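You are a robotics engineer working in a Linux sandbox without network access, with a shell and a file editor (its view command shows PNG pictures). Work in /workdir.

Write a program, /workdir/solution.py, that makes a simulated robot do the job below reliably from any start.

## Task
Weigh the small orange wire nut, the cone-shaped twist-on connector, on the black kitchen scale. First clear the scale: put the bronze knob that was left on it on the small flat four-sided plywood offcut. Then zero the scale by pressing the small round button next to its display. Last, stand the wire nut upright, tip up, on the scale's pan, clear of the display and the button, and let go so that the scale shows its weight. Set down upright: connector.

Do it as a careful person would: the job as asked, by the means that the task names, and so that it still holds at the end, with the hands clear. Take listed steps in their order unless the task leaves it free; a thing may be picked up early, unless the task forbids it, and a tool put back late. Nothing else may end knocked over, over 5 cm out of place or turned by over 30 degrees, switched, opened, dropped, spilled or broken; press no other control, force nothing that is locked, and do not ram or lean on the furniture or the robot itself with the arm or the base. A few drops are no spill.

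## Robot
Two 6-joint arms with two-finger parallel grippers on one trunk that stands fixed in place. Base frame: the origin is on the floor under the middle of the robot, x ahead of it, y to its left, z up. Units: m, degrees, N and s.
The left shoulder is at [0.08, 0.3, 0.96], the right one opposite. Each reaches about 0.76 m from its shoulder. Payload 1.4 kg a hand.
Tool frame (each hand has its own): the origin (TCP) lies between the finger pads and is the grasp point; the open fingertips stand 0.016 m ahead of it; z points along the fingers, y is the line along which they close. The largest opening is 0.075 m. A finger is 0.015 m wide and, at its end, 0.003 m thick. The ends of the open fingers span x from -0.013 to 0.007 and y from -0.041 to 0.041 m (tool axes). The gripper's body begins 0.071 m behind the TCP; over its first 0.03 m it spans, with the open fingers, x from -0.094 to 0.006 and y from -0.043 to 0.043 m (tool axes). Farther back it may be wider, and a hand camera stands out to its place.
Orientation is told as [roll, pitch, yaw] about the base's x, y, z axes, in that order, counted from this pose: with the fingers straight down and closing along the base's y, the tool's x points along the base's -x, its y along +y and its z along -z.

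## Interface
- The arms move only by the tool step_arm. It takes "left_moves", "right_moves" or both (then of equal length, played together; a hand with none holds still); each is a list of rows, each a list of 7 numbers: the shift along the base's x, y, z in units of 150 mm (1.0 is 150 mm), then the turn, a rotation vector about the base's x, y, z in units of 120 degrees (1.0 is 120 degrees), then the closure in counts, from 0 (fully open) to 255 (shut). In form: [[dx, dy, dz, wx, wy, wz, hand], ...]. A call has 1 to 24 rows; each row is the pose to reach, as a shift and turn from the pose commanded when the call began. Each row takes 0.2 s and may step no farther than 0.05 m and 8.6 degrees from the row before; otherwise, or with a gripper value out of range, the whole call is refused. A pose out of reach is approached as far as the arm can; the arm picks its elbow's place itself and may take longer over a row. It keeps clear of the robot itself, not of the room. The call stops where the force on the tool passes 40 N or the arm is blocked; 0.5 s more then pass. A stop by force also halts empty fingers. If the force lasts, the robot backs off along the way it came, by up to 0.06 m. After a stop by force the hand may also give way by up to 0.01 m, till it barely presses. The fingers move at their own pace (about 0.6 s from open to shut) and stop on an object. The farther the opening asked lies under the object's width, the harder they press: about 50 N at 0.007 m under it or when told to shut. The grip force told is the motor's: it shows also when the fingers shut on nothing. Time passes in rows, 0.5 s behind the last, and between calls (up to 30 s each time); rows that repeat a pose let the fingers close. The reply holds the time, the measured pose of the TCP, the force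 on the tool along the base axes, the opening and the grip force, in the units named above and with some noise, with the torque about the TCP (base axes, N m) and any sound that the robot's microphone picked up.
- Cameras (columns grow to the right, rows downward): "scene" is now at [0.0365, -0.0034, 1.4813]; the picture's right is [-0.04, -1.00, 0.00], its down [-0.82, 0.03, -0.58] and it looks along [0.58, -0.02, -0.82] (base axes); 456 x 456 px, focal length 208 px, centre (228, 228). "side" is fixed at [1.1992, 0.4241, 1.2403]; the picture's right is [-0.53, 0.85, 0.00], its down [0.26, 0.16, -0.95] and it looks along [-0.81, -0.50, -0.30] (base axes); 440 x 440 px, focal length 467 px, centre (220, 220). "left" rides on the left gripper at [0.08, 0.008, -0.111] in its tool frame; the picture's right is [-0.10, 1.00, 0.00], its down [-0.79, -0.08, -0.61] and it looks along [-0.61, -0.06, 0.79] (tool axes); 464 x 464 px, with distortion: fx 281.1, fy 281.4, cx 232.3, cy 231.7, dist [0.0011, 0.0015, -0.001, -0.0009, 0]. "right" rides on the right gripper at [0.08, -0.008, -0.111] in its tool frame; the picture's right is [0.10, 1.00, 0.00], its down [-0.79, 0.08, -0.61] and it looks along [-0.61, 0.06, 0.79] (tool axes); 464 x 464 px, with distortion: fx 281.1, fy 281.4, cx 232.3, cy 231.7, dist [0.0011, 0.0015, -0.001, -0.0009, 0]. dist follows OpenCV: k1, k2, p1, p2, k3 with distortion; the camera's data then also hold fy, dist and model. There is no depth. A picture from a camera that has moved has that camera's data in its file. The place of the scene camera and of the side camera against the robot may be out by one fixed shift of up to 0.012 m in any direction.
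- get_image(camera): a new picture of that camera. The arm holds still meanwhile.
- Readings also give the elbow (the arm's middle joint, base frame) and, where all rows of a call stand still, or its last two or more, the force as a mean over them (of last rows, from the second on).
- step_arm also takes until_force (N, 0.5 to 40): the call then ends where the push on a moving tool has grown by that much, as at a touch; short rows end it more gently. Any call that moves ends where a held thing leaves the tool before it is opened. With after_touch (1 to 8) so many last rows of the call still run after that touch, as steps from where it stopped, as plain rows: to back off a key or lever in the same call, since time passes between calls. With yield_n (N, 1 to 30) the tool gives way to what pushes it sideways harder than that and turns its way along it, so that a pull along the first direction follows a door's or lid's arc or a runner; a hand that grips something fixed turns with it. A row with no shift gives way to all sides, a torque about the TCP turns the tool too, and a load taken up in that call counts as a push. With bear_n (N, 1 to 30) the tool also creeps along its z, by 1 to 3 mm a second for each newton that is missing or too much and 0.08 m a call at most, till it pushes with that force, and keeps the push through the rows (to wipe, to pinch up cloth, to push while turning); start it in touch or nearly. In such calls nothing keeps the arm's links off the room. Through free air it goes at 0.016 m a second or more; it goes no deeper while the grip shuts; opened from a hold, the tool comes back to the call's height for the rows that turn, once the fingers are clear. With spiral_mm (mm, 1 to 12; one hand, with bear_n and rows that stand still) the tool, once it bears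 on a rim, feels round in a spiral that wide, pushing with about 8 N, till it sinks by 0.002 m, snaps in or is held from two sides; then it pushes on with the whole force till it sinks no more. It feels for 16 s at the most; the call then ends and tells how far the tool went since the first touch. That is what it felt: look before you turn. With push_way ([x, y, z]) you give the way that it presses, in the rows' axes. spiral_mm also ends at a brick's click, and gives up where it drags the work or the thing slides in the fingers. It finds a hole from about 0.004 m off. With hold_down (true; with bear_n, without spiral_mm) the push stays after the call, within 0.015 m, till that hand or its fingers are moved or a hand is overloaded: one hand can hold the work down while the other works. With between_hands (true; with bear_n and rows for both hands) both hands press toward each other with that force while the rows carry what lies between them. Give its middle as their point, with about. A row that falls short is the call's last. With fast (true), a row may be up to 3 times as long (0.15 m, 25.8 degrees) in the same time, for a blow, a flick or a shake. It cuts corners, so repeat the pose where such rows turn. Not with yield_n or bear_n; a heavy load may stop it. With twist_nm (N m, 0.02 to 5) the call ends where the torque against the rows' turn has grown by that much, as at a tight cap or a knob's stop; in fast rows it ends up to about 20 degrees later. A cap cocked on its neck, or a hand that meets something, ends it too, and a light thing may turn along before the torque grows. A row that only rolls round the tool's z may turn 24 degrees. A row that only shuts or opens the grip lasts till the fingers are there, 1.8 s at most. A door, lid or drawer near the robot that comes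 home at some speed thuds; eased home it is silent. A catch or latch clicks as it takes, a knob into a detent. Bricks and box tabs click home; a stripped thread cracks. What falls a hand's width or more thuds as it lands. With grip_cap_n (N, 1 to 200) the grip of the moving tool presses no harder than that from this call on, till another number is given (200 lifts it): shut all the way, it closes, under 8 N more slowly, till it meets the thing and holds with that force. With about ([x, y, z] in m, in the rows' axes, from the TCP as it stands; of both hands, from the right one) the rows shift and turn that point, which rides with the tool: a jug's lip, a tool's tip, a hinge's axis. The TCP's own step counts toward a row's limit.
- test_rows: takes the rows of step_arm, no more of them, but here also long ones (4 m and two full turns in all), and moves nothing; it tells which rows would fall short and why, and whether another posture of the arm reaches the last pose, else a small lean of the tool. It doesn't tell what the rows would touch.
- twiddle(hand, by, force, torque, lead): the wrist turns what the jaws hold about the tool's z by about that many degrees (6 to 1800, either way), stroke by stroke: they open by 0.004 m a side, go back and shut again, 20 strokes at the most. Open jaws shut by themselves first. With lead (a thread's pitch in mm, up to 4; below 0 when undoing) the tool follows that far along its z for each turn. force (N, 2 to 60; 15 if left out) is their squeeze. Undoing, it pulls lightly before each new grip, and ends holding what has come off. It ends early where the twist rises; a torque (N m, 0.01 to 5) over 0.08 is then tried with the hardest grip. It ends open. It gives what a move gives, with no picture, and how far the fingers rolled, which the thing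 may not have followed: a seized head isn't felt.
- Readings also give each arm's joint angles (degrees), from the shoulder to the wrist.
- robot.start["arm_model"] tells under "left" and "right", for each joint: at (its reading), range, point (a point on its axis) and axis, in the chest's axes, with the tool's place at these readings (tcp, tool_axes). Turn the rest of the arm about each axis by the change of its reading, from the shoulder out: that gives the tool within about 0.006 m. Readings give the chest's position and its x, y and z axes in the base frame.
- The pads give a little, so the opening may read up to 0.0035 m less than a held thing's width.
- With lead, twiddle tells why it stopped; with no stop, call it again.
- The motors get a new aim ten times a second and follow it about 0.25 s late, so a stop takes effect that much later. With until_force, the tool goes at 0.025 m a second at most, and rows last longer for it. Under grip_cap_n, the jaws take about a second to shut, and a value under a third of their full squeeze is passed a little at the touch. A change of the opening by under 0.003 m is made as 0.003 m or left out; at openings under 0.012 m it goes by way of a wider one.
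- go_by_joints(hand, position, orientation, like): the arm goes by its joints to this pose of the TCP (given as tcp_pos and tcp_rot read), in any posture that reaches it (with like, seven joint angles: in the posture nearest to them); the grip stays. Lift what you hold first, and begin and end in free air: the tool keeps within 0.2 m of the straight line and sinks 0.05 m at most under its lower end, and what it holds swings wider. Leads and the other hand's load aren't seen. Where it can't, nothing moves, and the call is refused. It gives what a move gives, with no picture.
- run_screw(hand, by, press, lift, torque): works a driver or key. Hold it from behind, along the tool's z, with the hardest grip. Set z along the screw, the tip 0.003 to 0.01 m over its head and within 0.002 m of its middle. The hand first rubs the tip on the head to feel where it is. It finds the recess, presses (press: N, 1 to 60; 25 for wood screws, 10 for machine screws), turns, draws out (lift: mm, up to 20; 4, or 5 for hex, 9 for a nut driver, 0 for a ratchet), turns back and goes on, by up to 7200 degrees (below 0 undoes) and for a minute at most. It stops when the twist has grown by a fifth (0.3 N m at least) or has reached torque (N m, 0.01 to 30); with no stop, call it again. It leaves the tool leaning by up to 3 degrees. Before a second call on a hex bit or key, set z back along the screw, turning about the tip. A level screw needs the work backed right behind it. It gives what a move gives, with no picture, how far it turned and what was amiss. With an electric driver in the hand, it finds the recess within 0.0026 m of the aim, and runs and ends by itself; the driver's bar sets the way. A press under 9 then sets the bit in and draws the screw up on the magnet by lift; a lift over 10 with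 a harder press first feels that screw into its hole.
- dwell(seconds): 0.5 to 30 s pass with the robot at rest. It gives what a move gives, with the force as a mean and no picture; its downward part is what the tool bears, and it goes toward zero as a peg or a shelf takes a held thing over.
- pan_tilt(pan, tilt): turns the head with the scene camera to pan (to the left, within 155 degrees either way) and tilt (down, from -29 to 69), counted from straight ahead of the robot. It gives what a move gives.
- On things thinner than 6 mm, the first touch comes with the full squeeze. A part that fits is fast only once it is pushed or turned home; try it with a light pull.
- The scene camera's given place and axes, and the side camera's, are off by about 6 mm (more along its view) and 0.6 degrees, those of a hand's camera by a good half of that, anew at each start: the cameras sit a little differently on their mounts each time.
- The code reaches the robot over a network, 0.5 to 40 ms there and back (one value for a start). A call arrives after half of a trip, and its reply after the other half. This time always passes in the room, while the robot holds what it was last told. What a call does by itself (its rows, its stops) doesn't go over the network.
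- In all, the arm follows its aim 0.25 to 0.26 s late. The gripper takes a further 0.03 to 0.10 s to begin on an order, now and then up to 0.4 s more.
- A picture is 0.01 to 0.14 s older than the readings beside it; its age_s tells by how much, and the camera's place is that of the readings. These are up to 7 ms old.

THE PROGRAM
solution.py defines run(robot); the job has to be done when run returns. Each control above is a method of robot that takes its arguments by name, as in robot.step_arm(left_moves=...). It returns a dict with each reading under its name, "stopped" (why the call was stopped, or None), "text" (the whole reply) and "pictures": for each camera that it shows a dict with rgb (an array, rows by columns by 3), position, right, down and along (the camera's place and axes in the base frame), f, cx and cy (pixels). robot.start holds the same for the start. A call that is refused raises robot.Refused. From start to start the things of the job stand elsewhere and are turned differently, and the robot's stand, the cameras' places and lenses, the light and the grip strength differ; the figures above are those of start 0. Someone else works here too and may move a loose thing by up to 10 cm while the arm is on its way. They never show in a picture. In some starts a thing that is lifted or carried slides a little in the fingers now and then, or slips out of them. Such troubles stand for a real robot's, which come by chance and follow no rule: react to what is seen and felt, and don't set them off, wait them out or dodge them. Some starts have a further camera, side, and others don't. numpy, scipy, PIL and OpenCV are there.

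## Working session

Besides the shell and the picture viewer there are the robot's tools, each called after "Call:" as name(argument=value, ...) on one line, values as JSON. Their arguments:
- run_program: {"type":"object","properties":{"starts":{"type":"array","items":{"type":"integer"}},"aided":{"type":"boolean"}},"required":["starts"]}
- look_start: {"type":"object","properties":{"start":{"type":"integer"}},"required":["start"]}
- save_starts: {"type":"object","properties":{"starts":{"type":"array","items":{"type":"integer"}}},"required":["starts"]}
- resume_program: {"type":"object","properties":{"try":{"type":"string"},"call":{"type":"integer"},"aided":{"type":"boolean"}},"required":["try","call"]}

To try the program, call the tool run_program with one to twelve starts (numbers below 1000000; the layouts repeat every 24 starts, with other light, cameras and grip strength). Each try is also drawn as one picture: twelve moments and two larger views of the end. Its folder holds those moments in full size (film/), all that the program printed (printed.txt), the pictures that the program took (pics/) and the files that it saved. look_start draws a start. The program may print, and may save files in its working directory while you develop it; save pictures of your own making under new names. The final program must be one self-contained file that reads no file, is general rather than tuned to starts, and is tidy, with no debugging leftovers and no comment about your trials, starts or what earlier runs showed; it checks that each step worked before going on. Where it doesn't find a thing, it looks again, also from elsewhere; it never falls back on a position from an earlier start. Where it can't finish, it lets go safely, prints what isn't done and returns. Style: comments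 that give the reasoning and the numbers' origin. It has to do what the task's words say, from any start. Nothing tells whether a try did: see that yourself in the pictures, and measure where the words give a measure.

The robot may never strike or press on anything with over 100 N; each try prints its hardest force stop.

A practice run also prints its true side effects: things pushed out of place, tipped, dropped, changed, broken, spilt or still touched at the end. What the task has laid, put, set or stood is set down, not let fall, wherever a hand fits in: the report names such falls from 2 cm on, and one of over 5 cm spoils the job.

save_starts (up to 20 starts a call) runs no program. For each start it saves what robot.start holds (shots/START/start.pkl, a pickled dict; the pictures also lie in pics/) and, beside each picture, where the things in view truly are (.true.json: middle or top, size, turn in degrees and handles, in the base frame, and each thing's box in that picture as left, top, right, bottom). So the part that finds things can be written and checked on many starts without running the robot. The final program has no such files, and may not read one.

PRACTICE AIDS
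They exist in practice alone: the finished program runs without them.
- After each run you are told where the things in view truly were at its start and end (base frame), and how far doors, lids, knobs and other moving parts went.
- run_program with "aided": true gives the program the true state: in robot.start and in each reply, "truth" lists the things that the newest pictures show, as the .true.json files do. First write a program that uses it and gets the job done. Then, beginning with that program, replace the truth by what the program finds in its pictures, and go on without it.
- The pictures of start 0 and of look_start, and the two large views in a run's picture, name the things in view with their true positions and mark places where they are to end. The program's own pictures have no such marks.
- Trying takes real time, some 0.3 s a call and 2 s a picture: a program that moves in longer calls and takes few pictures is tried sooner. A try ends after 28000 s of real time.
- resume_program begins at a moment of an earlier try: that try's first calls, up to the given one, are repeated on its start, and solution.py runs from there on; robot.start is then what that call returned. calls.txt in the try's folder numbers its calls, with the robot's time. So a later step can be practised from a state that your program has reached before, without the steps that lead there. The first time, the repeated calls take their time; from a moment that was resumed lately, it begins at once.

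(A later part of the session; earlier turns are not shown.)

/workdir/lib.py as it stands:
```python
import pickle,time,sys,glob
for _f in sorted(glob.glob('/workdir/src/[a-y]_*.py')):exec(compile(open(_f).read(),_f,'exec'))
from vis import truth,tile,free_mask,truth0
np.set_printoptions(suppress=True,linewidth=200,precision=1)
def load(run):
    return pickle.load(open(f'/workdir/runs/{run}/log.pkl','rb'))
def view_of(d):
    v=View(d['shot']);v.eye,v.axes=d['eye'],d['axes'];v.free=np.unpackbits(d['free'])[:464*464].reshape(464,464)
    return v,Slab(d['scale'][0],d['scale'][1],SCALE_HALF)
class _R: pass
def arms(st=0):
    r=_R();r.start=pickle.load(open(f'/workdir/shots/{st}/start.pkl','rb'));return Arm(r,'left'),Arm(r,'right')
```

```bash
cd /workdir && cat src/c_find.py
```

```text
# ---------------------------------------------------------------- finding the things

def warm_cue(view):
    """Rises from the black plate to the wood, and hardly to the plate's glare, which is grey."""
    return (view.rgb[..., 0] - 0.8 * view.rgb[..., 2]) / 6


def wood_cue(view):
    """Places edges less exactly, but red over blue isn't misled by the shadow under the plate's rim."""
    return np.log((view.rgb[..., 0] + 15) / (view.rgb[..., 2] + 15)) / 0.035 + 0.4 * warm_cue(view)


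def colour_cue(view):
    """Log colours, so that dark things' edges count as much as those of light wood.

    Smooth changes are taken out: shadows, and the lamp's glare, which is as big and round as the knob.
    """
    colours = np.log(view.rgb + 20) / 0.053
    return colours - cv2.GaussianBlur(colours, (0, 0), 5)


def orange_cue(view):
    """Red over green: 0.1 to 0.3 on wood, 0.5 and more on the nut, whatever the brightness."""
    red, green, _ = cv2.split(view.rgb)
    return np.log((red + 10) / (green + 10))


def nut_cue(view):
    """Low on bright orange alone: not on wood, nor on the nut's dim mirror image in the pan."""
    return (1.3 * view.rgb[..., 1] - view.rgb[..., 0]) / 6


def is_orange(view, foot, axis):
    """Whether the picture is clearly more orange along a supposed nut than on the whole."""
    orange = orange_cue(view)
    inside = sample(orange, view.project(foot + np.linspace(5, 22, 8)[:, None] * MM * axis))
    return np.median(inside) > np.median(orange[view.free > 0]) + 0.18


def bench_map(view, image, height, step):
    """The image laid out on a level plane in front of the robot, and that plane's points."""
    xs, ys = np.arange(0.33, 1.0, step), np.arange(-0.75, 0.75, step)
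    points = np.stack(np.broadcast_arrays(xs[:, None], ys, height), -1)
    return sample(image, view.project(points)), points


def peaks(score, points, count, apart):
    """Indices of the best places within the arms' reach, no two of them closer than apart."""
    from_shoulder = np.hypot(points[..., 0] - 0.08, np.abs(points[..., 1]) - 0.3)
    score, found = np.where((from_shoulder < 0.8) & (points[..., 0] > 0.4), score, -np.inf), []
    for _ in range(count):
        found.append(np.unravel_index(score.argmax(), score.shape))
        score[np.linalg.norm(points - points[found[-1]], axis=-1) < apart] = -np.inf
    return found


def rectangles(view, image, half, height, band, count):
    """Places where a rectangle of the given size is higher in the image than all four of its surroundings."""
    step = 2.5 * MM
    plan, points = bench_map(view, image, height, step)
    reach = int((np.linalg.norm(half) + band) / step) + 1
    cells = np.moveaxis(np.mgrid[-reach:reach + 1, -reach:reach + 1], 0, -1) * step
    yaws, scores = np.arange(-90, 90, 5), []
    for yaw in yaws:
        local, sides = cells @ about_z(yaw)[:2, :2], []
        for axis, sign in ((0, 1), (0, -1), (1, 1), (1, -1)):
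            over = sign * local[..., axis] - half[axis]
            beside = np.abs(local[..., 1 - axis]) < half[1 - axis] - step
            inner, outer = beside & (over < 0) & (over > -2 * band), beside & (over > 0) & (over < band)
            sides.append(cv2.filter2D(plan, -1, np.float32(inner / inner.sum() - outer / outer.sum())))
        scores.append(np.min(sides, 0) + 0.25 * np.mean(sides, 0))
    best, which = np.max(scores, 0), np.argmax(scores, 0)
    return [(best[i], Slab(points[i], yaws[which[i]], half)) for i in peaks(best, points, count, half[1])]


def fit_slab(view, slab, parts, spread, widths, start=np.zeros(6)):
    """The slab shifted and turned till its outline lies on the edges, the match and the points seen."""
    x, _, match, seen = snap(view, parts, slab.top, spread, widths, start)
    return Slab(shifted(slab.top, slab.top, x), slab.yaw - np.degrees(x[5]), slab.half), match, seen


def spread_of(level, height, tilt=0.01, yaw=0.01):
    """Covariance of a shift and turn, from its standard deviations."""
    return np.diag([level, level, height, *np.radians([tilt, tilt, yaw])]) ** 2


def scale_parts(view, scale, rim_cue):
    return list(zip(scale_outlines(scale, view.eye), (rim_cue(view), view.rgb[..., 1] / 12)))


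def find_scale(view):
    """The scale in a head picture: a dark rectangle with the display at one end."""
    warm = warm_cue(view)
    dark = -np.clip(warm / np.percentile(warm, 70), 0, 0.6)
    fits = [fit_slab(view, slab, scale_parts(view, slab, warm_cue), spread_of(0.02, 0.02, yaw=6), (2, 2, 1.5, 1, 1, 0.7, 0.7, 0.7))
            for _, rough in rectangles(view, dark, SCALE_HALF, BENCH_GUESS + SCALE_HEIGHT, 12 * MM, 3)
            for slab in rough.both_ways()]
    scale, match, _ = max(fits, key=lambda fit: fit[1] * fit[2])
    if match < 0.5:
        raise Failure("the scale is nowhere to be seen")
    return scale


def fit_offcut(view, roughs, lost):
    """The best fit of the offcut near any of some rough places, and how well it matches (0 to 1).

    lost is for hand pictures: away from the scale, a hand may be off by 2 cm and 3 degrees.
    """
    fits, cue = [], 1.5 * colour_cue(view)
    spread = spread_of(10 * MM, 5 * MM, 1.5, 4) if lost else spread_of(6 * MM, 2 * MM, yaw=6)
    for rough in roughs:
        outline = offcut_outline(rough, view.eye)
        start = search(view, [(outline, cue)], rough.top, spread) if lost else np.zeros(6)
        offcut, match, seen = fit_slab(view, rough, [(outline, cue)], spread, (1.2, 1, 1, 0.8), start)
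        fits.append((offcut, match * min(1, 2 * seen / len(outline.points))))
    return max(fits, key=lambda fit: fit[1])


def offcut_guesses(view, scale):
    """Pale, plain patches of the offcut's shape in a head picture, the likeliest first."""
    pale, guesses = np.log(view.rgb[..., 1] + 10), []
    for paler, rough in rectangles(view, pale, OFFCUT_HALF, scale.top[2] - SCALE_HEIGHT + OFFCUT_HEIGHT, 8 * MM, 30):
        # The plywood's face varies by 3 % at most, the bench's grain by more.
        mottle = sample(pale, view.project(rough.to_world(grid(*(OFFCUT_HALF - 10 * MM), 4 * MM)))).std()
        if scale.outside(rough.top) > 0 and mottle < 0.1:
            offcut, match = fit_offcut(view, rough.both_ways(), lost=False)
            guesses.append((match + 0.5 * min(paler, 0.3) - 3 * mottle, offcut))
    return [offcut for score, offcut in sorted(guesses, key=lambda guess: -guess[0])[:3] if score > 0.35]


def nut_guesses(view, scale):
    """Small orange spots in a head picture, the likeliest first."""
    step, bench = 2 * MM, scale.top[2] - SCALE_HEIGHT
    plan, points = bench_map(view, orange_cue(view), bench + NUT[-1, 0] / 2, step)
    around = np.hypot(*np.mgrid[-13:14, -13:14]) * step
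    # Measured against the most orange of its surroundings, a pencil or a handle doesn't stand out.
    spot = cv2.GaussianBlur(plan, (0, 0), 1) - cv2.dilate(plan, np.uint8((around > 22 * MM) & (around < 26 * MM)))
    return [np.r_[points[i][:2], bench] for i in peaks(spot, points, 3, 30 * MM) if spot[i] > 0.08]


def search_turned(view, profile, axis, feet, cue):
    """Among many places for a turned shape's foot, the best one of each 4 cm cell, the best first."""
    found, cells = [], np.round(feet[:, :2] / 0.04).astype(int)
    for cell in np.unique(cells, axis=0):
        places = feet[(cells == cell).all(1)]
        outline = turned_outline(profile, places.mean(0), axis, view.eye)[::2]
        normals = outline.placed(places.mean(0), np.eye(3)).normals(view.project)
        pixels = view.project(places[:, None] + outline.points)
        likeness = edge_strength(cue, pixels, normals)[1]
        score = (likeness * view.shows(pixels)).mean(1)
        found.append((score.max(), places[score.argmax()]))
    return [foot for score, foot in sorted(found, key=lambda item: -item[0])]


def fit_turned(view, profile, axis, foot, cue):
    """A turned shape's foot fitted to the edges near a rough place, and how well it matches (0 to 1)."""
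    outline = turned_outline(profile, foot, axis, view.eye).placed(foot, np.eye(3))
    x, _, match, seen = snap(view, [(outline, cue)], foot, spread_of(5 * MM, 3 * MM), (2, 1.5, 1, 1, 1, 0.8))
    return foot - x[:3], match * min(1, 2.5 * seen / len(outline.points))


def track_turned(view, profile, axis, foot, reach, cue):
    """The same, after a search across the line of sight; the distance then comes from the apparent size."""
    sight = unit(foot - view.eye)
    side = unit(np.cross(UP, sight))
    across = grid(reach, 0.7 * reach, 0.8 * MM) @ np.array([side, np.cross(sight, side), sight])
    rough = search_turned(view, profile, axis, foot + across, 1.5 * cv2.GaussianBlur(cue, (0, 0), 1))
    return max((fit_turned(view, profile, axis, place, cue) for place in [foot] + rough[:3]), key=lambda fit: fit[1])


def fit_camera(view, scale, spread, lost):
    """The shift and turn of a hand camera that lays the scale's outline on the picture, as snap gives them."""
    parts = scale_parts(view, scale, wood_cue)
    if lost:
        rough = search(view, parts, view.eye, spread)
    else:
        rough = snap(view, parts, view.eye, spread, (6, 5, 4, 3, 2, 2))[0]
    return snap(view, scale_parts(view, scale, warm_cue), view.eye, spread, (1.5, 1.5, 1, 1, 1), rough)
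```

```bash
cd /workdir && cat src/d_arm.py
```

```text
# ---------------------------------------------------------------- one arm

FINGERS_DOWN = np.diag([-1.0, 1.0, -1.0])       # the tool's axes at roll, pitch and yaw 0
FULL_GAP = 75 * MM
# One finger's corners in tool axes, with y counted outward from its pad: a wedge, measured in the hand picture.
FINGER = np.array([(7, 0, 16), (7, 3, 16), (-4, 0, 16), (7, 6, -10), (7, 27, -65), (7, 0, -70), (-45, 0, -50)]) * MM
FINGER_APEX = np.array([6.5, 39, 15.5]) * MM    # the open finger's outermost point, as its camera sees it
CAMERA_BOX = np.array(list(product((-13, 13), (-13, 13), (-22, 0)))) * MM      # in its own axes; felt on the bench
GRIPPER_BOX = np.array(list(product((-94, 6), (-43, 43), (-101, -71)))) * MM   # from the manual
# How far each joint trails its aim (degrees), measured with slow sweeps to and fro.
FRICTION = np.array([0.2, 0.75, 0.3, 0.25, 0.3, 0.3])
STIFFNESS = np.array([80, 80, 80, 10, 10, 10])      # N m a radian
ELBOW, LEAST_BEND = 2, 31   # with a straighter elbow the arm no longer follows its rows truly
JOINT_STEP = 4.5    # degrees a row; after faster moves the links drift on for a second, unseen by the motors
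# What the readings may be off by: an offset of each joint (radians) and a shift of the shoulder, which
# last, and a wobble of the tool (backlash, flex), which changes with each move.
LASTING = np.r_[np.radians([1.5, 1.5, 1.5, 2, 2, 2]), 12 * MM, 12 * MM, 12 * MM]
WOBBLE = np.r_[1.5 * MM, 2.5 * MM, 2 * MM, np.radians([0.4, 0.3, 0.4])]


class Arm:
    """Moves one hand. Poses are true ones, in the scale's world; self.error turns them into readings."""

    def __init__(self, robot, side):
        self.robot, self.side, self.sign = robot, side, 1 if side == "left" else -1
        model = robot.start["arm_model"][side]
        chest = np.array(robot.start["chest position"])
        self.used = [i for i, axis in enumerate(model["axis"]) if np.linalg.norm(axis) > 0.5]
        self.rest = np.array(model["at"], float)[self.used]
        self.limits = np.array(model["range"], float)[self.used].T + [[3], [-3]]
        self.limits[0, ELBOW] = LEAST_BEND
        self.pivots = np.array(model["point"])[self.used] + chest
        self.hinges = unit(np.array(model["axis"], float)[self.used])
        self.rest_pose = np.array(model["tcp"]) + chest, Rotation.from_matrix(np.array(model["tool_axes"]).T).as_matrix()
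        self.forget_error()
        # The camera as the manual gives it: tipped by 37.8 degrees toward the fingers, 5.6 degrees askew.
        self.lens = np.array([80.4, 8 * self.sign, -110.5]) * MM
        self.lens_axes = about_z(5.6 * self.sign) @ turn([0, np.radians(-37.8), 0]) @ about_z(90)
        self.lens_true = self.lens
        self.aim, self.aim_joints, self.closure = None, None, 0
        self.absorb(robot.start)

    def forget_error(self):
        self.error, self.doubt = np.zeros(15), np.diag(np.r_[LASTING, WOBBLE]) ** 2

    # -- kinematics

    def forward(self, joints):
        """Position and axes of the tool at these joint angles, and the Jacobian (per radian)."""
        axes, shift, pivots, hinges = np.eye(3), np.zeros(3), [], []
        for pivot, hinge, angle in zip(self.pivots, self.hinges, np.radians(joints - self.rest)):
            pivots.append(axes @ pivot + shift)
            hinges.append(axes @ hinge)
            axes = axes @ turn(hinge * angle)
            shift = pivots[-1] - axes @ pivot
        position = axes @ self.rest_pose[0] + shift
        return position, axes @ self.rest_pose[1], np.c_[np.cross(hinges, position - np.array(pivots)), hinges].T

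    def inverse(self, position, axes, joints, offset=0.0, limits=(-360, 360)):
        """Joint angles within the limits for which joints + offset come nearest to this pose, and the miss."""
        lever = np.array([1, 1, 1, 0.1, 0.1, 0.1])      # a radian counts as 0.1 m
        joints = np.clip(joints, *limits)
        for _ in range(40):
            here, here_axes, jacobian = self.forward(joints + offset)
            miss, jacobian = np.r_[position - here, turn_between(here_axes, axes)] * lever, jacobian * lever[:, None]
            for _ in range(2):      # the second time without the joints that are at a limit
                step = np.degrees(jacobian.T @ np.linalg.solve(jacobian @ jacobian.T + 2e-5 * np.eye(6), miss))
                jacobian[:, (joints <= limits[0]) & (step < 0) | (joints >= limits[1]) & (step > 0)] = 0
            if np.abs(step).max() < 0.003:
                break
            joints = np.clip(joints + step / max(1, np.abs(step).max() / 15), *limits)
        return joints, np.linalg.norm(miss)

    def joints_for(self, position, axes, seed=None):
        """Joint readings at which the tool truly has this pose, and the miss."""
        return self.inverse(position - self.error[6:9] - self.error[9:12], turn(-self.error[12:]) @ axes,
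                            self.rest if seed is None else seed, np.degrees(self.error[:6]), self.limits)

    def pose(self):
        position, axes, _ = self.forward(self.joints + np.degrees(self.error[:6]))
        return position + self.error[6:9] + self.error[9:12], turn(self.error[12:]) @ axes

    def reach_for(self, point):
        """How far a point is from the first joint's upright axis."""
        return np.linalg.norm((point - self.error[6:9] - self.pivots[0])[:2])

    def facing(self, point, pitch, roll=0.0, swing=0.0):
        """Tool axes that point away from the shoulder toward a point, pitched up from straight down."""
        dx, dy = (point - self.pivots[0])[:2]
        heading = np.degrees(np.arctan2(dy, dx)) + swing
        return about_z(heading) @ turn([0, -np.radians(pitch), 0]) @ FINGERS_DOWN @ about_z(roll)

    # -- moving

    def absorb(self, reply):
        """Take over the readings. The TCP is given more finely than the joints, so they are solved from it."""
        position = np.array(reply[self.side + "_tcp_pos"], float)
        axes = Rotation.from_euler("xyz", reply[self.side + "_tcp_rot"], degrees=True).as_matrix() @ FINGERS_DOWN
        self.joints = self.inverse(position, axes, np.array(reply[self.side + "_joint angles"], float)[self.used])[0]
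        self.gap = reply[self.side + "_finger_gap"]
        self.reply = reply

    def anchor(self, joints):
        """Go by the joints, which also makes the commanded pose known; rows only count from it."""
        position, axes, _ = self.forward(joints)
        like = np.zeros(7)
        like[self.used] = joints
        angles = Rotation.from_matrix(axes @ FINGERS_DOWN).as_euler("xyz", degrees=True)
        self.absorb(self.robot.go_by_joints(hand=self.side, position=position.tolist(), orientation=angles.tolist(),
                                            like=like.tolist()))
        self.aim, self.aim_joints = (position, axes), joints

    def play(self, path, **options):
        """Command a list of joint angles as rows, each well within the robot's limits for a row."""
        poses, last = [self.aim], self.aim_joints
        for joints in path:
            ends = poses[-1], self.forward(joints)
            parts = int(max(np.linalg.norm(ends[1][0] - ends[0][0]) / 0.04, np.abs(joints - last).max() / JOINT_STEP,
                            np.degrees(np.linalg.norm(turn_between(ends[0][1], ends[1][1]))) / 7)) + 1
            poses += [self.forward(last + (joints - last) * (i + 1) / parts)[:2] for i in range(parts)]
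            last = joints
        for first in range(1, len(poses), 24):
            chunk = poses[first:first + 24]
            rows = [[*((position - self.aim[0]) / 0.15).tolist(),
                     *(np.degrees(turn_between(self.aim[1], axes)) / 120).tolist(), self.closure]
                    for position, axes in chunk]
            self.absorb(self.robot.step_arm(**{self.side + "_moves": rows}, **options))
            self.aim = chunk[-1]
            why = self.reply["stopped"]
            if why:
                self.anchor(self.joints)
                raise Failure(f"the {self.side} arm was stopped: {why}")
        self.aim_joints = path[-1]

    def move(self, position, axes, step=0.02, sink=0.0):
        """Go straight to a pose, step metres a row, with each joint aimed ahead by its friction."""
        start, start_axes = self.pose()
        shift, spin = position - start, turn_between(start_axes, axes)
        count = int(max(np.linalg.norm(shift) / step, np.linalg.norm(spin) / (5 * step))) + 1
        joints, lead, path = self.joints, self.aim_joints - self.joints, []
        if count > 2:
            lead = np.clip(lead, -1.3 * FRICTION, 1.3 * FRICTION)
        for share in np.arange(1, count + 1) / count:
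            following = self.joints_for(start + share * shift - sink * UP, turn(share * spin) @ start_axes, joints)[0]
            way = np.sign(following - joints) * (np.abs(following - joints) > 0.03)
            lead = np.where(way == 0, lead, way * np.maximum(way * lead, 0.85 * FRICTION))
            joints = following
            path.append(joints + lead)
        self.play(path + 2 * path[-1:])

    def reach(self, position, axes, step, within, tries=3):
        """Move, and correct till the readings are there. A joint that sticks is aimed farther each time."""
        for _ in range(tries):
            self.move(position, axes, step)
            if np.linalg.norm(self.pose()[0] - position) < within:
                break

    def press(self, force):
        """Bear down by so many newtons more. Aimed straight down, the soft wrist would make the fingertip skid."""
        torques = -force * self.forward(self.joints)[2][2]
        self.play(3 * [self.aim_joints + np.degrees(torques / STIFFNESS)])

    def grip(self, gap):
        """Open or shut. Joints that still strain against their friction would creep meanwhile, so they are eased."""
        self.closure = int(round(255 * (1 - gap / FULL_GAP)))
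        self.play(4 * [self.joints + 0.3 * (self.aim_joints - self.joints)], grip_cap_n=20)

    # -- seeing

    def calibrate_lens(self, shot):
        """The camera sits some millimetres off its mount; the two open fingertips in its picture tell by how much."""
        view = View(shot)
        view.eye, view.axes = self.lens, self.lens_axes     # all in tool axes
        warm = view.rgb[..., 0] - 0.6 * view.rgb[..., 2]
        apexes = FINGER_APEX * np.array([[1, -1, 1], [1, 1, 1]])
        rays = []
        for column, row in np.round(view.project(apexes)).astype(int):
            patch = warm[row - 35:row + 65, column - 32:column + 32]
            dark = cv2.resize(patch, None, fx=4, fy=4, interpolation=cv2.INTER_CUBIC) < (
                np.percentile(patch, 5) + np.median(patch[:20])) / 2
            labels = ndimage.label(dark)[0]
            rows, columns = np.nonzero(labels == np.bincount(labels[-1], dark[-1]).argmax())
            tip = (columns[rows < rows.min() + 8].mean() + 0.5) / 4 - 0.5, rows.min() / 4 - 0.5
            rays.append(self.lens_axes @ view.rays(np.add(tip, (column - 32, row - 35)))[0])
        lengths = np.linalg.lstsq(np.c_[-rays[0], rays[1]], apexes[1] - apexes[0], rcond=None)[0]
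        lens = np.mean(apexes - lengths[:, None] * rays, axis=0)
        if np.linalg.norm(lens - self.lens) < 20 * MM:
            self.lens_true = lens

    def fingers(self, gap):
        """The corners of both fingers in tool axes."""
        return [(FINGER + [0, gap / 2, 0]) * [1, sign, 1] for sign in (1, -1)]

    def hull(self, gap):
        """Points in tool axes on what may touch first: the fingers' edges, the camera, the gripper's body."""
        fingers = [corners[a] + share * (corners[b] - corners[a]) for corners in self.fingers(gap)
                   for a, b in ((0, 2), (1, 3), (3, 4), (2, 6)) for share in (0, 0.33, 0.67, 1)]
        return np.r_[fingers, self.lens_true + CAMERA_BOX @ self.lens_axes.T, GRIPPER_BOX]

    def place_camera(self, view):
        position, axes = self.pose()
        view.eye, view.axes = position + axes @ self.lens_true, axes @ self.lens_axes

    def look(self, scale, lost=False):
        """A hand picture, with the arm's error brought up to date from the scale's outline in it."""
        view = View(self.robot.get_image(camera=self.side)["pictures"][self.side])
        view.eye, view.axes, hidden = self.lens_true, self.lens_axes, np.zeros_like(view.free)
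        for corners in self.fingers(self.gap):
            pixels = np.round(view.project(corners)).astype(np.int32)
            cv2.fillConvexPoly(hidden, cv2.convexHull(pixels), 1)
        hidden[int(view.centre[1] + 0.3 * view.focal[1]):] = 1     # the gripper's body
        view.free[cv2.dilate(hidden, np.ones((9, 9), np.uint8)) > 0] = 0

        fade = np.r_[np.ones(9), np.full(6, 0.7)]
        self.error = self.error * fade
        self.doubt = self.doubt * np.outer(fade, fade) + np.diag(np.r_[0.02 * LASTING, 0.7 * WOBBLE]) ** 2
        self.place_camera(view)
        position, _, jacobian = self.forward(self.joints + np.degrees(self.error[:6]))
        effect = np.c_[jacobian, np.eye(6, 3), np.eye(6)]           # of the errors on the tool's pose ...
        effect[:3] += np.cross(effect[3:].T, view.eye - position).T  # ... and so on the camera's
        spread = effect @ self.doubt @ effect.T
        change, remaining, view.match, view.seen = fit_camera(view, scale, spread, lost)
        if view.match > 0.4 and view.seen > 15 and view.eye[2] > scale.top[2] + 15 * MM:
            gain = self.doubt @ effect.T @ np.linalg.inv(spread)
            self.error = self.error + gain @ change
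            self.doubt = self.doubt - gain @ (spread - remaining) @ gain.T
            self.place_camera(view)
        return view
```

```bash
cd /workdir && head -c 29000 src/e_job.py
```

```text
# ---------------------------------------------------------------- the job

class Thing:
    """A loose thing: its shape, the cue that shows it best, and the way to take it."""

    def __init__(self, name, profile, cue, least_match, hold, openings):
        self.name, self.profile, self.cue, self.least_match = name, profile, cue, least_match
        self.hold, self.openings = hold, openings


THE_KNOB = Thing("knob", KNOB, colour_cue, 0.4, 24 * MM, (40 * MM,))
THE_NUT = Thing("wire nut", NUT, nut_cue, 0.27, 21 * MM, (34 * MM, 25 * MM))
PAD = np.array([0, 0, 6]) * MM          # where a thing is held, in tool axes: 10 mm behind the fingertips
FINGERTIP = np.array([7, 0, 16]) * MM   # the lowest corner of the shut fingers
HOVER = 38 * MM                         # this far above a grasp, the whole hand passes over knob and nut
EASY_REACH = 0.685                      # from the shoulder; farther off, the camera under a level grip meets the bench
NEAR_PAN = np.array([-35, -40, 0]) * MM  # a place on the pan that both arms reach
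HEAD_POSES = (0, 45), (8, 48), (-8, 42)
ATTEMPTS = 7


def lifted(position, axes, height):
    """A hand's place raised, and drawn back a little so that the elbow needn't stretch for it."""
    return position + height * (UP - 0.4 * unit(axes[:, 2] * [1, 1, 0]))


class Load:
    """A thing in a hand, with its foot and axis in tool axes."""

    def __init__(self, arm, thing, foot, axis):
        self.arm, self.thing, self.taken_at = arm, thing, arm.pose()
        position, axes = self.taken_at
        # The pads bring it into the middle and square to them.
        self.foot, self.axis = (foot - position) @ axes * [1, 0, 1], unit(axis @ axes * [1, 0, 1])

    def held(self):
        return self.arm.gap > 4 * MM

    def where(self):
        position, axes = self.arm.pose()
        return position + axes @ self.foot, axes @ self.axis

    def check(self, view):
        """Notice if it has slid in the fingers, or out of them."""
        if not self.held():
            raise Failure(f"the {self.thing.name} has slipped out of the fingers")
        (foot, axis), (position, axes) = self.where(), self.arm.pose()
        foot, match = track_turned(view, self.thing.profile, axis, foot, 12 * MM, self.thing.cue(view))
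        if match > 0.35:
            self.foot = (foot - position) @ axes * [1, 0, 1]


class Job:
    def __init__(self, robot):
        self.robot = robot
        self.left, self.right = self.arms = Arm(robot, "left"), Arm(robot, "right")
        self.scale = self.offcut = self.head_view = self.load = None
        self.head_poses, self.last_seen = cycle(HEAD_POSES), {}
        for arm in self.arms:
            arm.calibrate_lens(robot.start["pictures"][arm.side])
            raised = arm.pose()[0] + [-0.01, 0, 0.1]
            arm.anchor(arm.joints_for(raised, arm.facing(raised, 10))[0])

    # -- the room

    def park(self, arm):
        """Out of the head camera's way, clear of everything on the bench."""
        place = np.array([0.42, 0.47 * arm.sign, 1.05])
        if np.linalg.norm(arm.pose()[0] - place) > 0.06:
            arm.move(place, arm.facing(place, 25), 0.035)

    def survey(self):
        """Start afresh from a head picture; each time round, the head takes another pose."""
        for arm in self.arms:
            self.park(arm)
            arm.forget_error()
        pan, tilt = next(self.head_poses)
        self.robot.pan_tilt(pan=pan, tilt=tilt)
        self.head_view = View(self.robot.get_image(camera="scene")["pictures"]["scene"])
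        self.scale = find_scale(self.head_view)

    def slabs(self):
        return [slab for slab in (self.scale, self.offcut) if slab]

    def on_ground(self, points):
        """The points put down on what lies under them."""
        height = self.scale.top[2] - SCALE_HEIGHT
        for slab in self.slabs():
            height = np.where(slab.outside(points) < 0, slab.top[2], height)
        return points + (height - points[..., 2])[..., None] * UP

    def clearance(self, points):
        bench = self.scale.top[2] - SCALE_HEIGHT
        return min(points[:, 2].min() - bench, *(slab.distance(points).min() for slab in self.slabs()))

    def cheapest(self, arm, options, limit):
        """The best of (cost, position, axes, gap, ...), counting tight room and a stretched elbow as costs.

        None if nothing costs less than the limit.
        """
        rated, best = [], None
        for option in options:
            cost, position, axes, gap = option[:4]
            room = self.clearance(position + arm.hull(gap) @ axes.T)
            rated.append((cost + (max(0, 7 * MM - room) / (3 * MM)) ** 2, option))
        for cost, option in sorted(rated, key=lambda item: item[0]):
            if cost >= limit:
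                break
            joints, miss = arm.joints_for(*option[1:3])
            cost += (max(0, 50 - joints[ELBOW]) / 14) ** 2
            if miss < 0.1 * MM and cost < limit:
                best, limit = option[1:], cost
        return best

    # -- looking

    def look(self, arm, lost=False):
        """A hand picture. With a good view of the scale, it has to agree with the scale's known place."""
        view = arm.look(self.scale, lost)
        if view.match < 0.45 and view.seen > 90 and view.eye[2] > self.scale.top[2] + 0.05:
            self.robot.dwell(seconds=1)     # the links may not have come to rest yet
            view = arm.look(self.scale, lost=True)
            if view.match < 0.3:
                raise Failure("the scale is not where it was seen")
        return view

    def overlook(self, arm, point, swing=0):
        """A hand picture from where all within 13 cm of the point shows below the fingertips."""
        options = []
        for pitch, back in product(range(40, 62, 3), (0.125, 0.15, 0.18, 0.22)):
            axes = arm.facing(point, pitch, 0, swing)
            position = point - back * unit(axes[:, 2] * [1, 1, 0]) + 0.125 * UP
            options.append((pitch / 10 + back * 10, position, axes, FULL_GAP))
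        plan = self.cheapest(arm, options, 20)
        if not plan:
            raise Failure("the arm can't get near enough for a look")
        arm.move(*plan[:2], 0.03)
        return self.look(arm, lost=True)

    def take_bearings(self, arm):
        if self.overlook(arm, self.scale.top).match < 0.5:
            raise Failure("the scale is not where it was seen")

    def find_offcut(self):
        # Once seen, it is first sought there again: with the knob on it, the head camera hardly makes it out.
        for rough in ([self.offcut] if self.offcut else []) + offcut_guesses(self.head_view, self.scale):
            offcut, match = fit_offcut(self.overlook(self.right, rough.top), rough.both_ways(), lost=True)
            if match > 0.6:
                self.offcut = offcut
                return
        raise Failure("the offcut is nowhere to be seen")

    def spot(self, view, thing, around):
        """The best match for the thing within 13.5 cm of a point: that takes in the whole scale."""
        feet = around + grid(0.135, 0.135, 2 * MM)
        feet = self.on_ground(feet[np.linalg.norm(feet - around, axis=1) <= 0.135])
        for slab in self.slabs():   # else a thing on a slab also passes for one on the bench behind it
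            feet = feet[~slab.hides(feet, view.eye)]
        cue = thing.cue(view)
        rough = search_turned(view, thing.profile, UP, feet, 1.5 * cv2.GaussianBlur(cue, (0, 0), 1))
        fits = [fit_turned(view, thing.profile, UP, foot, cue) for foot in rough[:6]]
        return max(((foot, match * (thing is THE_KNOB or is_orange(view, foot, UP))) for foot, match in fits),
                   key=lambda fit: fit[1])

    def find(self, arm, thing, places):
        """Look at each of the places, and if need be again from the left and from the right."""
        for swing, place in product((0, 20, -20), places):
            foot, match = self.spot(self.overlook(arm, place, swing), thing, place)
            if match > thing.least_match:
                self.last_seen[thing] = foot
                return foot
        raise Failure(f"the {thing.name} is nowhere to be seen")

    # -- handling

    def plan_grasp(self, arm, thing, foot):
        foot, options = self.on_ground(foot), []
        for pitch, swing, higher, gap in product(range(38, 64, 2), (0, 20, -20), (0, 3, 6), thing.openings):
            axes = arm.facing(foot, pitch, 0, swing)
            cost = abs(pitch - 48) / 20 + abs(swing) / 20 + higher / 4 + (gap < thing.openings[0])
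            options.append((cost, foot + (thing.hold + higher * MM) * UP - axes @ PAD, axes, gap))
        plan = self.cheapest(arm, options, 4 if arm.reach_for(foot) > EASY_REACH else 15)
        return plan and (plan[0] - foot, *plan[1:])

    def close_in(self, arm, thing, foot, offset, axes, heights):
        """Come down to foot + offset by stages, with a look at the thing after each."""
        for height in heights:
            arm.reach(lifted(foot + offset, axes, height), axes, 0.02 if height >= HOVER else 0.008, 2 * MM + height / 8)
            view = self.look(arm)
            foot, match = track_turned(view, thing.profile, UP, foot, 12 * MM, thing.cue(view))
            if match < thing.least_match - 0.05:
                raise Failure(f"the {thing.name} is no longer where it was seen")
            if height == heights[-1] and np.linalg.norm(lifted(foot + offset, axes, height) - arm.pose()[0]) < 3 * MM:
                break
        return foot

    def withdraw(self, arm):
        position, axes = arm.pose()
        arm.move(lifted(position, axes, 0.045), axes, 0.012)

    def pick(self, arm, thing, foot):
        """Grip a thing. Where it stands too far off for that, it is first dragged nearer."""
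        for _ in range(3):
            plan = self.plan_grasp(arm, thing, foot)
            if plan:
                break
            nearest = min(self.arms, key=lambda arm: arm.reach_for(foot))
            if nearest is not arm:
                self.park(arm)
                self.take_bearings(nearest)
            foot = self.drag(nearest, thing, foot)
            if nearest is not arm:
                self.overlook(nearest, self.scale.top)
                self.park(nearest)
            foot = self.find(arm, thing, [foot])
        else:
            raise Failure(f"the {thing.name} is out of reach")
        offset, axes, gap = plan
        arm.grip(gap)
        foot = self.close_in(arm, thing, foot, offset, axes, (HOVER, 12 * MM, 0, 0, 0, 0))
        self.load = Load(arm, thing, foot, UP)
        arm.grip(0)
        if arm.gap < 7 * MM:
            raise Failure(f"the fingers have got no proper hold of the {thing.name}")

    def plan_place(self, spots):
        load, options = self.load, []
        for (cost, spot), pitch in product(spots, range(34, 64, 2)):
            axes = load.arm.facing(spot, pitch)
            lean = np.degrees(np.arccos(min(1, axes[2] @ load.axis)))
            options.append((cost + (lean / 5) ** 2, spot - axes @ load.foot, axes, 30 * MM, spot))
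        plan = self.cheapest(load.arm, options, 40)
        if not plan:
            raise Failure(f"the place for the {load.thing.name} is out of reach")
        return plan[3], plan[1]

    def carry(self, spot, axes):
        """Bring the load over a spot, just clear of scale and offcut. Returns a picture from there."""
        load, arm, level = self.load, self.load.arm, self.scale.top[2] + 14 * MM
        for place, turned in ((load.where()[0], arm.pose()[1]), (spot, axes)):
            arm.reach(lifted(place - turned @ load.foot, turned, level - place[2]), turned, 0.012, 4 * MM)
            view = self.look(arm)
            load.check(view)
        return view

    def set_down(self, position, axes):
        """The soft arm, aimed 3 mm too low, presses with about 1 N: the load stands before it's let go."""
        arm = self.load.arm
        arm.reach(position + 4 * MM * UP, axes, 0.005, 2.5 * MM)
        arm.reach(position - 3 * MM * UP, axes, 0.003, 1.5 * MM, tries=2)
        self.release()

    def release(self):
        load, self.load = self.load, None
        self.last_seen[load.thing] = self.on_ground(load.where()[0])
        load.arm.grip(34 * MM)
        self.withdraw(load.arm)

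    def drag(self, arm, thing, foot):
        """Pull a thing nearer, with the flat of a finger on its top. Returns where it should be now."""
        options = []
        for pitch, short in product((68, 70, 74, 78), (4, 8, 12, 16)):
            axes = arm.facing(foot, pitch, 74 * arm.sign)
            position = foot + (thing.profile[-1, 0] + 7 * MM) * UP - short * MM * axes[:, 2]
            options.append(((short - 4) / 4 + abs(pitch - 69) / 4, position, axes, 0))
        plan = self.cheapest(arm, options, 15)
        if not plan:
            raise Failure(f"the {thing.name} is out of reach")
        offset, axes = plan[0] - foot, plan[1]
        arm.grip(0)
        foot = self.close_in(arm, thing, foot, offset, axes, (HOVER, 8 * MM, 8 * MM, 8 * MM))
        if self.scale.outside(foot) < 0:
            way = (self.scale.to_world(NEAR_PAN) - foot) * [1, 1, 0]
        else:
            way = unit((arm.pivots[0] - foot) * [1, 1, 0]) * (arm.reach_for(foot) - EASY_REACH)
        way *= min(1, 0.1 / np.linalg.norm(way))
        arm.reach(foot + offset - 9 * MM * UP, axes, 0.004, 1.5 * MM, tries=2)
        arm.move(arm.pose()[0] + way, axes, 0.004, sink=8 * MM)
        self.withdraw(arm)
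        return self.on_ground(foot + way)

    def back_off(self):
        """After a trouble: what is still in a hand goes back to where it was taken, and low hands rise."""
        if self.load and self.load.held():
            position, axes = self.load.taken_at
            height = max(0, self.load.arm.pose()[0][2] - position[2])
            self.load.arm.move(position + height * UP, axes, 0.012)
            self.set_down(position, axes)
        elif self.load:
            self.release()
        for arm in self.arms:
            for _ in range(3):
                if self.scale and arm.pose()[0][2] < self.scale.top[2] + 0.08:
                    self.withdraw(arm)

    # -- the three steps; each begins with a fresh look, so that it can be begun again

    def clear_scale(self):
        arm = self.right
        self.take_bearings(arm)
        self.find_offcut()
        places = [self.scale.top, self.last_seen.get(THE_KNOB, (self.scale.top + self.offcut.top) / 2)]
        foot = self.find(arm, THE_KNOB, places)
        if self.offcut.outside(foot) > -12 * MM:
            self.pick(arm, THE_KNOB, foot)
            spot, axes = self.plan_place([(0, self.offcut.top)])
            self.offcut, match = fit_offcut(self.carry(spot, axes), [self.offcut], lost=True)
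            if match < 0.45:
                raise Failure("the offcut is no longer where it was seen")
            self.set_down(self.offcut.top - axes @ self.load.foot, axes)
            view = self.overlook(arm, self.offcut.top)
            self.offcut, match = fit_offcut(view, [self.offcut], lost=True)
            foot, knob_match = self.spot(view, THE_KNOB, self.offcut.top)
            if match < 0.55 or knob_match < THE_KNOB.least_match or self.offcut.outside(foot) > -12 * MM:
                raise Failure("the knob does not stand on the offcut")

    def tare(self):
        arm, button = self.right, self.scale.to_world(BUTTON_AT)
        self.take_bearings(arm)
        options = [(abs(pitch - 36) / 10, lifted(button - axes @ FINGERTIP, axes, 0.03), axes, 0)
                   for pitch in range(30, 56, 2) for axes in [arm.facing(button, pitch)]]
        plan = self.cheapest(arm, options, 10)
        if not plan:
            raise Failure("the button is out of reach")
        axes = plan[1]
        touch = button - axes @ FINGERTIP
        arm.grip(0)
        arm.move(*plan[:2])
        for _ in range(2):
            self.look(arm)
            arm.reach(touch + 12 * MM * UP, axes, 0.006, 2.5 * MM)
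        arm.move(touch - 2 * MM * UP, axes, 0.003)
        heard = arm.reply["text"]
        for _ in range(5):
            arm.press(2.5)
            heard += arm.reply["text"]
            if "click" in heard:
                return self.withdraw(arm)
        raise Failure("the button did not click")

    def weigh(self):
        arm = self.left
        self.park(self.right)
        self.take_bearings(arm)
        pan = Slab(self.scale.to_world(PAN_AT), self.scale.yaw, PAN_HALF)
        foot = self.find(arm, THE_NUT, nut_guesses(self.head_view, self.scale) + [self.last_seen.get(THE_NUT, pan.top)])
        if pan.outside(foot) > -15 * MM:
            self.pick(arm, THE_NUT, foot)
            spot, axes = self.plan_place([((np.linalg.norm(at) / (40 * MM)) ** 2, pan.to_world(at))
                                          for at in grid(45 * MM, 45 * MM, 15 * MM)])
            self.carry(spot, axes)
            self.set_down(spot - axes @ self.load.foot, axes)
            if pan.outside(self.find(arm, THE_NUT, [spot])) > -15 * MM:
                raise Failure("the wire nut does not stand on the pan")


def run(robot):
    job = Job(robot)
    steps = [("put the knob on the offcut", job.clear_scale), ("zero the scale", job.tare),
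             ("stand the wire nut on the pan", job.weigh)]
    troubles = 0
    while steps and troubles < ATTEMPTS:
        try:
            job.back_off()
            job.survey()
            while steps:
                steps[0][1]()
                steps, troubles = steps[1:], 0
        except (Failure, robot.Refused) as trouble:
            print(f"Trying to {steps[0][0]}: {trouble}.")
            troubles += 1
    for name, _ in steps:
        print(f"Not done: {name}.")
    try:
        job.back_off()
        for arm in job.arms:
            job.park(arm)
    except (Failure, robot.Refused) as trouble:
        print(f"Not done: take the hands away, as {trouble}.")
```

```bash
cd /workdir && cat dev.py && cat lg.sh && cat res.py && ls && ls tries 2>/dev/null | tail -30
```

```text
# ======================= development only =======================
import sys as _sys, pickle as _pk, time as _tm
np.set_printoptions(suppress=True,linewidth=220,precision=1)
_LOG=[];_J=[];_F=open('dev.txt','w');_S=[None]
def log(*a): print(*a,file=_F,flush=True)
_NM={'bronze cabinet knob':'knob','wire connector':'nut','plywood offcut':'offcut','kitchen scale':'scale'}
class _Spy:
    def __init__(s,r): s._r=r;s.start=r.start;s.Refused=r.Refused;s.n=0;s.truth={};s.fresh=set();_S[0]=s
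    def __getattr__(s,name):
        f=getattr(s._r,name)
        def g(**k):
            r=f(**k);s.n+=1
            if r.get('truth'):s.fresh=set()
            for t in r.get('truth') or []:
                n=_NM.get(t['name'])
                if n:
                    s.fresh.add(n);o=s.truth.get(n);s.truth[n]=t
                    if o is None or np.linalg.norm(np.subtract(o['centre'],t['centre']))>.0025 or abs(o['tilt']-t['tilt'])>3:log('  TRUTH',s.n,n,np.array(t['centre'])*1e3,'tilt',t['tilt'],'yaw',t['yaw'])
            snd=[l for l in r['text'].split('\n') if any(w in l.lower() for w in('sound','heard','short','reach','microph','left the','slip'))]
            if r.get('stopped') or snd: log('  !! call',s.n,name,r.get('stopped'),snd)
            if name=='get_image':_LOG.append(dict(n=s.n,cam=k['camera'],shot=r['pictures'][k['camera']],truth=r.get('truth'),marks=[],fits=[]))
            return r
        return g
_look=Arm.look
def _look2(s,scale,lost=False):
    v=_look(s,scale,lost);p,a=s.pose();pr,ar,_=s.forward(s.joints);_S.append(scale)
    _LOG[-1].update(eye=v.eye,axes=v.axes,free=np.packbits(v.free),tool=(p,a),gap=s.gap,scale=(scale.top,scale.yaw))
    _LOG[-1]['marks'].append(v.project(np.concatenate([o.points for o in scale_outlines(scale,v.eye)])))
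    log('look',s.robot.n,s.side[0],'tcp',p*1e3,'corr',(p-pr)*1e3,np.degrees(turn_between(ar,a)),'m %.2f n %d'%(v.match,v.seen),'gap %.1f'%(s.gap*1e3))
    return v
Arm.look=_look2
_play=Arm.play
def _play2(s,path,**k):
    q0,a0=s.joints,s.aim_joints;r=_play(s,path,**k);_J.append(dict(n=s.robot.n,side=s.side,q0=q0,a0=a0,path=np.array(path),q=s.joints,F=s.reply[s.side+'_contact_force'],gap=s.gap,t=s.reply['t']));return r
Arm.play=_play2
_E=[];_move=Arm.move
def _move2(s,p,a,*x,**k):
    r=_move(s,p,a,*x,**k);_E.append(np.round((s.pose()[0]-p)*1e3).astype(int))
    if _sys._getframe(1).f_code.co_name in('tare','drag'):log('move',s.robot.n,s.side[0],p*1e3,_ang(a),'err',_E[-1],'F',s.reply[s.side+'_contact_force'])
    return r
Arm.move=_move2
_reach=Arm.reach
def _reach2(s,p,a,*x,**k):
    _E.clear();r=_reach(s,p,a,*x,**k)
    log('reach',s.robot.n,s.side[0],p*1e3,'err',*_E,'elbow %.0f'%s.joints[2],'Fz',s.reply[s.side+'_contact_force'][2],'gap %.1f'%(s.gap*1e3));return r
Arm.reach=_reach2
def _err(name,point,up=0):
    s=_S[0]
    if name not in s.truth or 'scale' not in s.truth:return ''
    sc=_S[-1];t=s.truth[name]
    return 'ERR %s%s'%(sc.to_local(point+up)*1e3-(np.array(t['centre'])-s.truth['scale']['centre']-[0,0,.009])*1e3,'' if name in s.fresh else ' (old)')
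def _note(kind,view,profile,axis,foot,m):
    name='knob' if profile is KNOB else 'nut'
    _LOG[-1]['marks'].append(view.project(foot+turned_outline(profile,foot,axis,view.eye).points));_LOG[-1]['fits'].append((kind,name,foot,axis,m))
    log('  ',kind,name,foot*1e3,'m %.2f'%m,_err(name,foot,axis*profile[-1,0]/2))
_track=track_turned
def track_turned(view,profile,axis,foot,*a):
    r=_track(view,profile,axis,foot,*a);_note('track',view,profile,axis,*r[:2]);return r
_fo=fit_offcut
def fit_offcut(view,*a,**k):
    o,m=_fo(view,*a,**k)
    if view.free.mean()<.9:
        _LOG[-1]['marks'].append(view.project(offcut_outline(o,view.eye).points));log('   offcut',o.top*1e3,'yaw %.1f m %.2f'%(o.yaw,m),_err('offcut',o.top,-.009*UP))
    return o,m
def _wrap(name,after=None,before=None):
    f=getattr(Job,name)
    def g(s,*a,**k):
        if before:log('==',name,before(s,*a,**k))
        r=f(s,*a,**k)
        if after:after(s,r,*a,**k)
        return r
    setattr(Job,name,g)
def _ang(a):return 'pitch %.0f beta %.0f'%(np.degrees(np.arccos(-a[2,2])),np.degrees(np.arcsin(a[2,1])))
for _n in('clear_scale','tare','weigh','drag','release','pick','carry'):_wrap(_n,before=lambda *a,**k:'')
_wrap('survey',lambda s,r:log('== survey',s.scale.top*1e3,'%.1f'%s.scale.yaw))
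_wrap('spot',lambda s,r,v,th,*a:_note('spot',v,th.profile,UP,*r))
_wrap('plan_grasp',lambda s,r,arm,*a:log('== plan',arm.side,r and (r[0]*1e3,_ang(r[1]),r[2])))
_wrap('plan_place',lambda s,r,*a:log('== place',s.load.arm.side,_ang(r[1]),r[0]*1e3))
_run=run
def run(robot):
    t=_tm.time()
    try: _run(_Spy(robot))
    finally: _pk.dump(_LOG,open('log.pkl','wb'));_pk.dump(_J,open('joints.pkl','wb'));log('cpu',_tm.process_time(),'wall',_tm.time()-t)
#!/bin/sh
sed 's/  */ /g;s/corr.*\] m/m/' runs/$1/dev.txt | cut -c1-${W:-120}
import sys,re,glob,os,pickle,numpy as np
# one line per try: events and the last truths
for d in sorted(glob.glob('runs/%s_*'%sys.argv[1]),key=lambda s:int(s.split('start')[1])):
    L=open(d+'/dev.txt').read().split('\n');ev=[];last={}
    for l in L:
        m=re.match(r'  TRUTH (\d+) (\w+) (\[.*\]) tilt (\S+)',l)
        if m:last[m[2]]=(m[3],m[4])
        if l.startswith('== ') and l.split()[1] in('pick','drag','tare','carry'):ev.append(l.split()[1][0])
        if '!!' in l and 'click' not in l:ev.append('<'+l.strip()[3:70]+'>')
        if 'click' in l:ev.append('*')
        m=re.match(r'   (track|spot) (\w+) .* m (\S+)',l)
        if m and float(m[3])<.42:ev.append('(%s%s %s)'%(m[1][0],m[2][0],m[3]))
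    print(d[5:],''.join(ev),'| tilt',[last.get(k,('',''))[1] for k in('knob','nut')],open(d+'/printed.txt').read().strip()[:200],L[-2][:9] if L[-2].startswith('cpu') else '')
__pycache__
build.sh
cal.pkl
dev.py
exp0.py
exp1.py
exp2.py
exp3.py
exp4.py
exp5.py
exp6.py
explib.py
heads.pkl
kin.py
lg.sh
lib.py
mkheads.py
mkspots.py
mont.py
moves.py
pics
poses.pkl
res.py
runs
scenes.pkl
shots
show.py
solution.py
spots.pkl
src
src_v1
src_v2
start0
summ.py
t1.py
t10.py
t11.py
t12.py
t13.py
t14.py
t15.py
t16.py
t17.py
t18.py
t19.py
t2.py
t20.py
t21.py
t22.py
t23.py
t24.py
t25.py
t26.py
t27.py
t28.py
t29.py
t3.py
t30.py
t31.py
t32.py
t33.py
t34.py
t35.py
t36.py
t37.py
t38.py
t39.py
t4.py
t40.py
t41.py
t42.py
t43.py
t5.py
t6.py
t7.py
t8.py
t9.py
v
vis.py
```

```bash
cd /workdir && python - <<'E'
import glob,re
for d in sorted(glob.glob('runs/0[12][0-9]_*')):
    if not d[5:8] in ('017','018','019','020'): continue
    try:L=open(d+'/dev.txt').read().split('\n')
    except: continue
    print(d[5:],[ (m[1],m[2]) for l in L for m in [re.match(r'   spot (\w+) .* m (\S+)',l)] if m])
E
cat t41.py | head -40; cat mkspots.py
```

```text
017_start113 [('nut', '0.47'), ('nut', '0.51'), ('nut', '0.43')]
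017_start137 [('nut', '0.52'), ('nut', '0.65'), ('nut', '0.64'), ('nut', '0.53')]
017_start161 [('nut', '0.52'), ('nut', '0.51'), ('nut', '0.53')]
017_start185 [('nut', '0.50'), ('nut', '0.45'), ('nut', '0.51')]
018_start161 []
018_start21 []
019_start209 [('knob', '0.46'), ('knob', '0.61'), ('knob', '0.60'), ('knob', '0.62'), ('knob', '0.68'), ('nut', '0.50'), ('nut', '0.59'), ('nut', '0.51')]
019_start233 [('knob', '0.42'), ('knob', '0.60'), ('knob', '0.66'), ('nut', '0.52'), ('nut', '0.56'), ('nut', '0.56'), ('nut', '0.46')]
019_start49 [('knob', '0.61'), ('knob', '0.58'), ('nut', '0.75'), ('nut', '0.75')]
019_start50 [('knob', '0.62'), ('knob', '0.64'), ('nut', '0.57'), ('nut', '0.46')]
019_start51 [('knob', '0.60'), ('knob', '0.57'), ('nut', '0.72'), ('nut', '0.70')]
019_start52 [('knob', '0.70'), ('knob', '0.63'), ('nut', '0.68'), ('nut', '0.63'), ('nut', '0.59')]
019_start54 [('knob', '0.48'), ('knob', '0.68'), ('knob', '0.68'), ('nut', '0.61'), ('nut', '0.49')]
019_start55 [('knob', '0.68'), ('knob', '0.69'), ('nut', '0.54'), ('nut', '0.50')]
019_start56 [('knob', '0.57'), ('knob', '0.53'), ('knob', '0.58'), ('nut', '0.49'), ('nut', '0.51')]
019_start57 [('knob', '0.62'), ('knob', '0.68'), ('nut', '0.79'), ('nut', '0.70')]
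020_start58 [('knob', '0.65'), ('knob', '0.64'), ('nut', '0.77'), ('nut', '0.60'), ('nut', '0.54')]
020_start59 [('knob', '0.58'), ('knob', '0.54'), ('knob', '0.64'), ('knob', '0.65'), ('nut', '0.47'), ('nut', '0.40')]
020_start61 [('knob', '0.64'), ('knob', '0.63'), ('nut', '0.77'), ('nut', '0.70')]
020_start62 [('knob', '0.63'), ('knob', '0.64'), ('nut', '0.53'), ('nut', '0.49')]
020_start63 [('knob', '0.64'), ('knob', '0.73'), ('nut', '0.74'), ('nut', '0.65')]
020_start64 [('knob', '0.64'), ('knob', '0.59'), ('nut', '0.75'), ('nut', '0.60')]
020_start66 [('knob', '0.61'), ('knob', '0.62'), ('nut', '0.54'), ('nut', '0.43')]
020_start67 [('knob', '0.64'), ('knob', '0.61'), ('nut', '0.51'), ('nut', '0.53')]
020_start68 [('knob', '0.60'), ('knob', '0.66'), ('knob', '0.64'), ('nut', '0.78'), ('nut', '0.70')]
020_start69 [('knob', '0.53'), ('knob', '0.64'), ('knob', '0.64'), ('nut', '0.75'), ('nut', '0.64')]
from lib import *
np.set_printoptions(precision=2)
AR=dict(zip(('left','right'),arms(0)));rows=[]
for f in sorted(glob.glob('runs/01[2369]*/joints.pkl')):
    J=pickle.load(open(f,'rb'))
    for k,j in enumerate(J):
        if k and len(j['path'])==4 and np.ptp(j['path'],axis=0).max()==0 and J[k-1]['side']==j['side']:
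            arm=AR[j['side']];p=J[k-1];z=lambda q:arm.forward(q)[0][2]*1e3
            kind='hold' if .004<j['gap']<.02 else 'rel' if .004<p['gap']<.02 else 'free'
            rows.append((kind,f.split('/')[1],j['n'],z(j['q'])-z(j['q0']),z(p['q'])-z(p['q0']),z(j['a0'])-z(j['q0']),(j['q']-j['q0'])[1:4],(j['a0']-j['q0'])[1:4],(p['q']-p['q0'])[1:4],j['t']-p['t'],j['q'][2]))
for kind in('free','hold'):
    R=[r for r in rows if r[0]==kind];print(kind,len(R),'sd',np.std([r[3] for r in R]))
    R.sort(key=lambda r:-r[3])
    for r in R[:10]+R[-5:]:print(r[1],r[2],'rise %+.1f prev %+.0f aim-z %+.1f'%r[3:6],'dq',r[6],'lead',r[7],'prevdq',r[8],'dt %.1f el %.0f'%r[9:])
from lib import *
import re
out=[]
for f in sorted(glob.glob('runs/*/log.pkl')):
    run=f.split('/')[1]
    if int(run[:3])<9:continue
    st=int(run.split('start')[1]);t0=truth0(st)
    for d in load(run):
        for kind,name,foot,axis,m in d['fits']:
            if kind!='spot':continue
            T={t['name']:t for t in d['truth'] or []};t=T.get({'knob':'bronze cabinet knob','nut':'wire connector'}[name])
            if t is None:print('no truth',run,d['n'],name,m);continue
            sc=Slab(*d['scale'],SCALE_HALF);S=np.array(t0['kitchen scale']['centre'])+[0,0,.009]
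            true=sc.to_world(np.array(t['centre'])-S-[0,0,t['size'][2]/2]);oc=sc.to_world(np.array(t0['plywood offcut']['centre'])-S+[0,0,.009])
            out.append(dict(run=run,name=name,true=true,tilt=t['tilt'],offcut=(oc,t0['plywood offcut']['yaw']),found=foot,m=m,d={k:d[k] for k in('n','shot','eye','axes','free','scale')}))
pickle.dump(out,open('spots.pkl','wb'));print(len(out))
ims=[]
for o in out:
    if o['name']!='knob':continue
    v,sc=view_of(o['d']);u=v.project(o['true']+.012*UP);M=np.array([[-1.3,0,50+1.3*u[0]],[0,-1.3,50+1.3*u[1]]])
    im=cv2.warpAffine(o['d']['shot']['rgb'],M,(100,100),flags=cv2.INTER_CUBIC);cv2.putText(im,'%s %.2f'%(o['run'].split('start')[1],o['m']),(2,12),0,.4,(255,255,0));ims.append(im)
tile(ims,'v/m.png',12)
```

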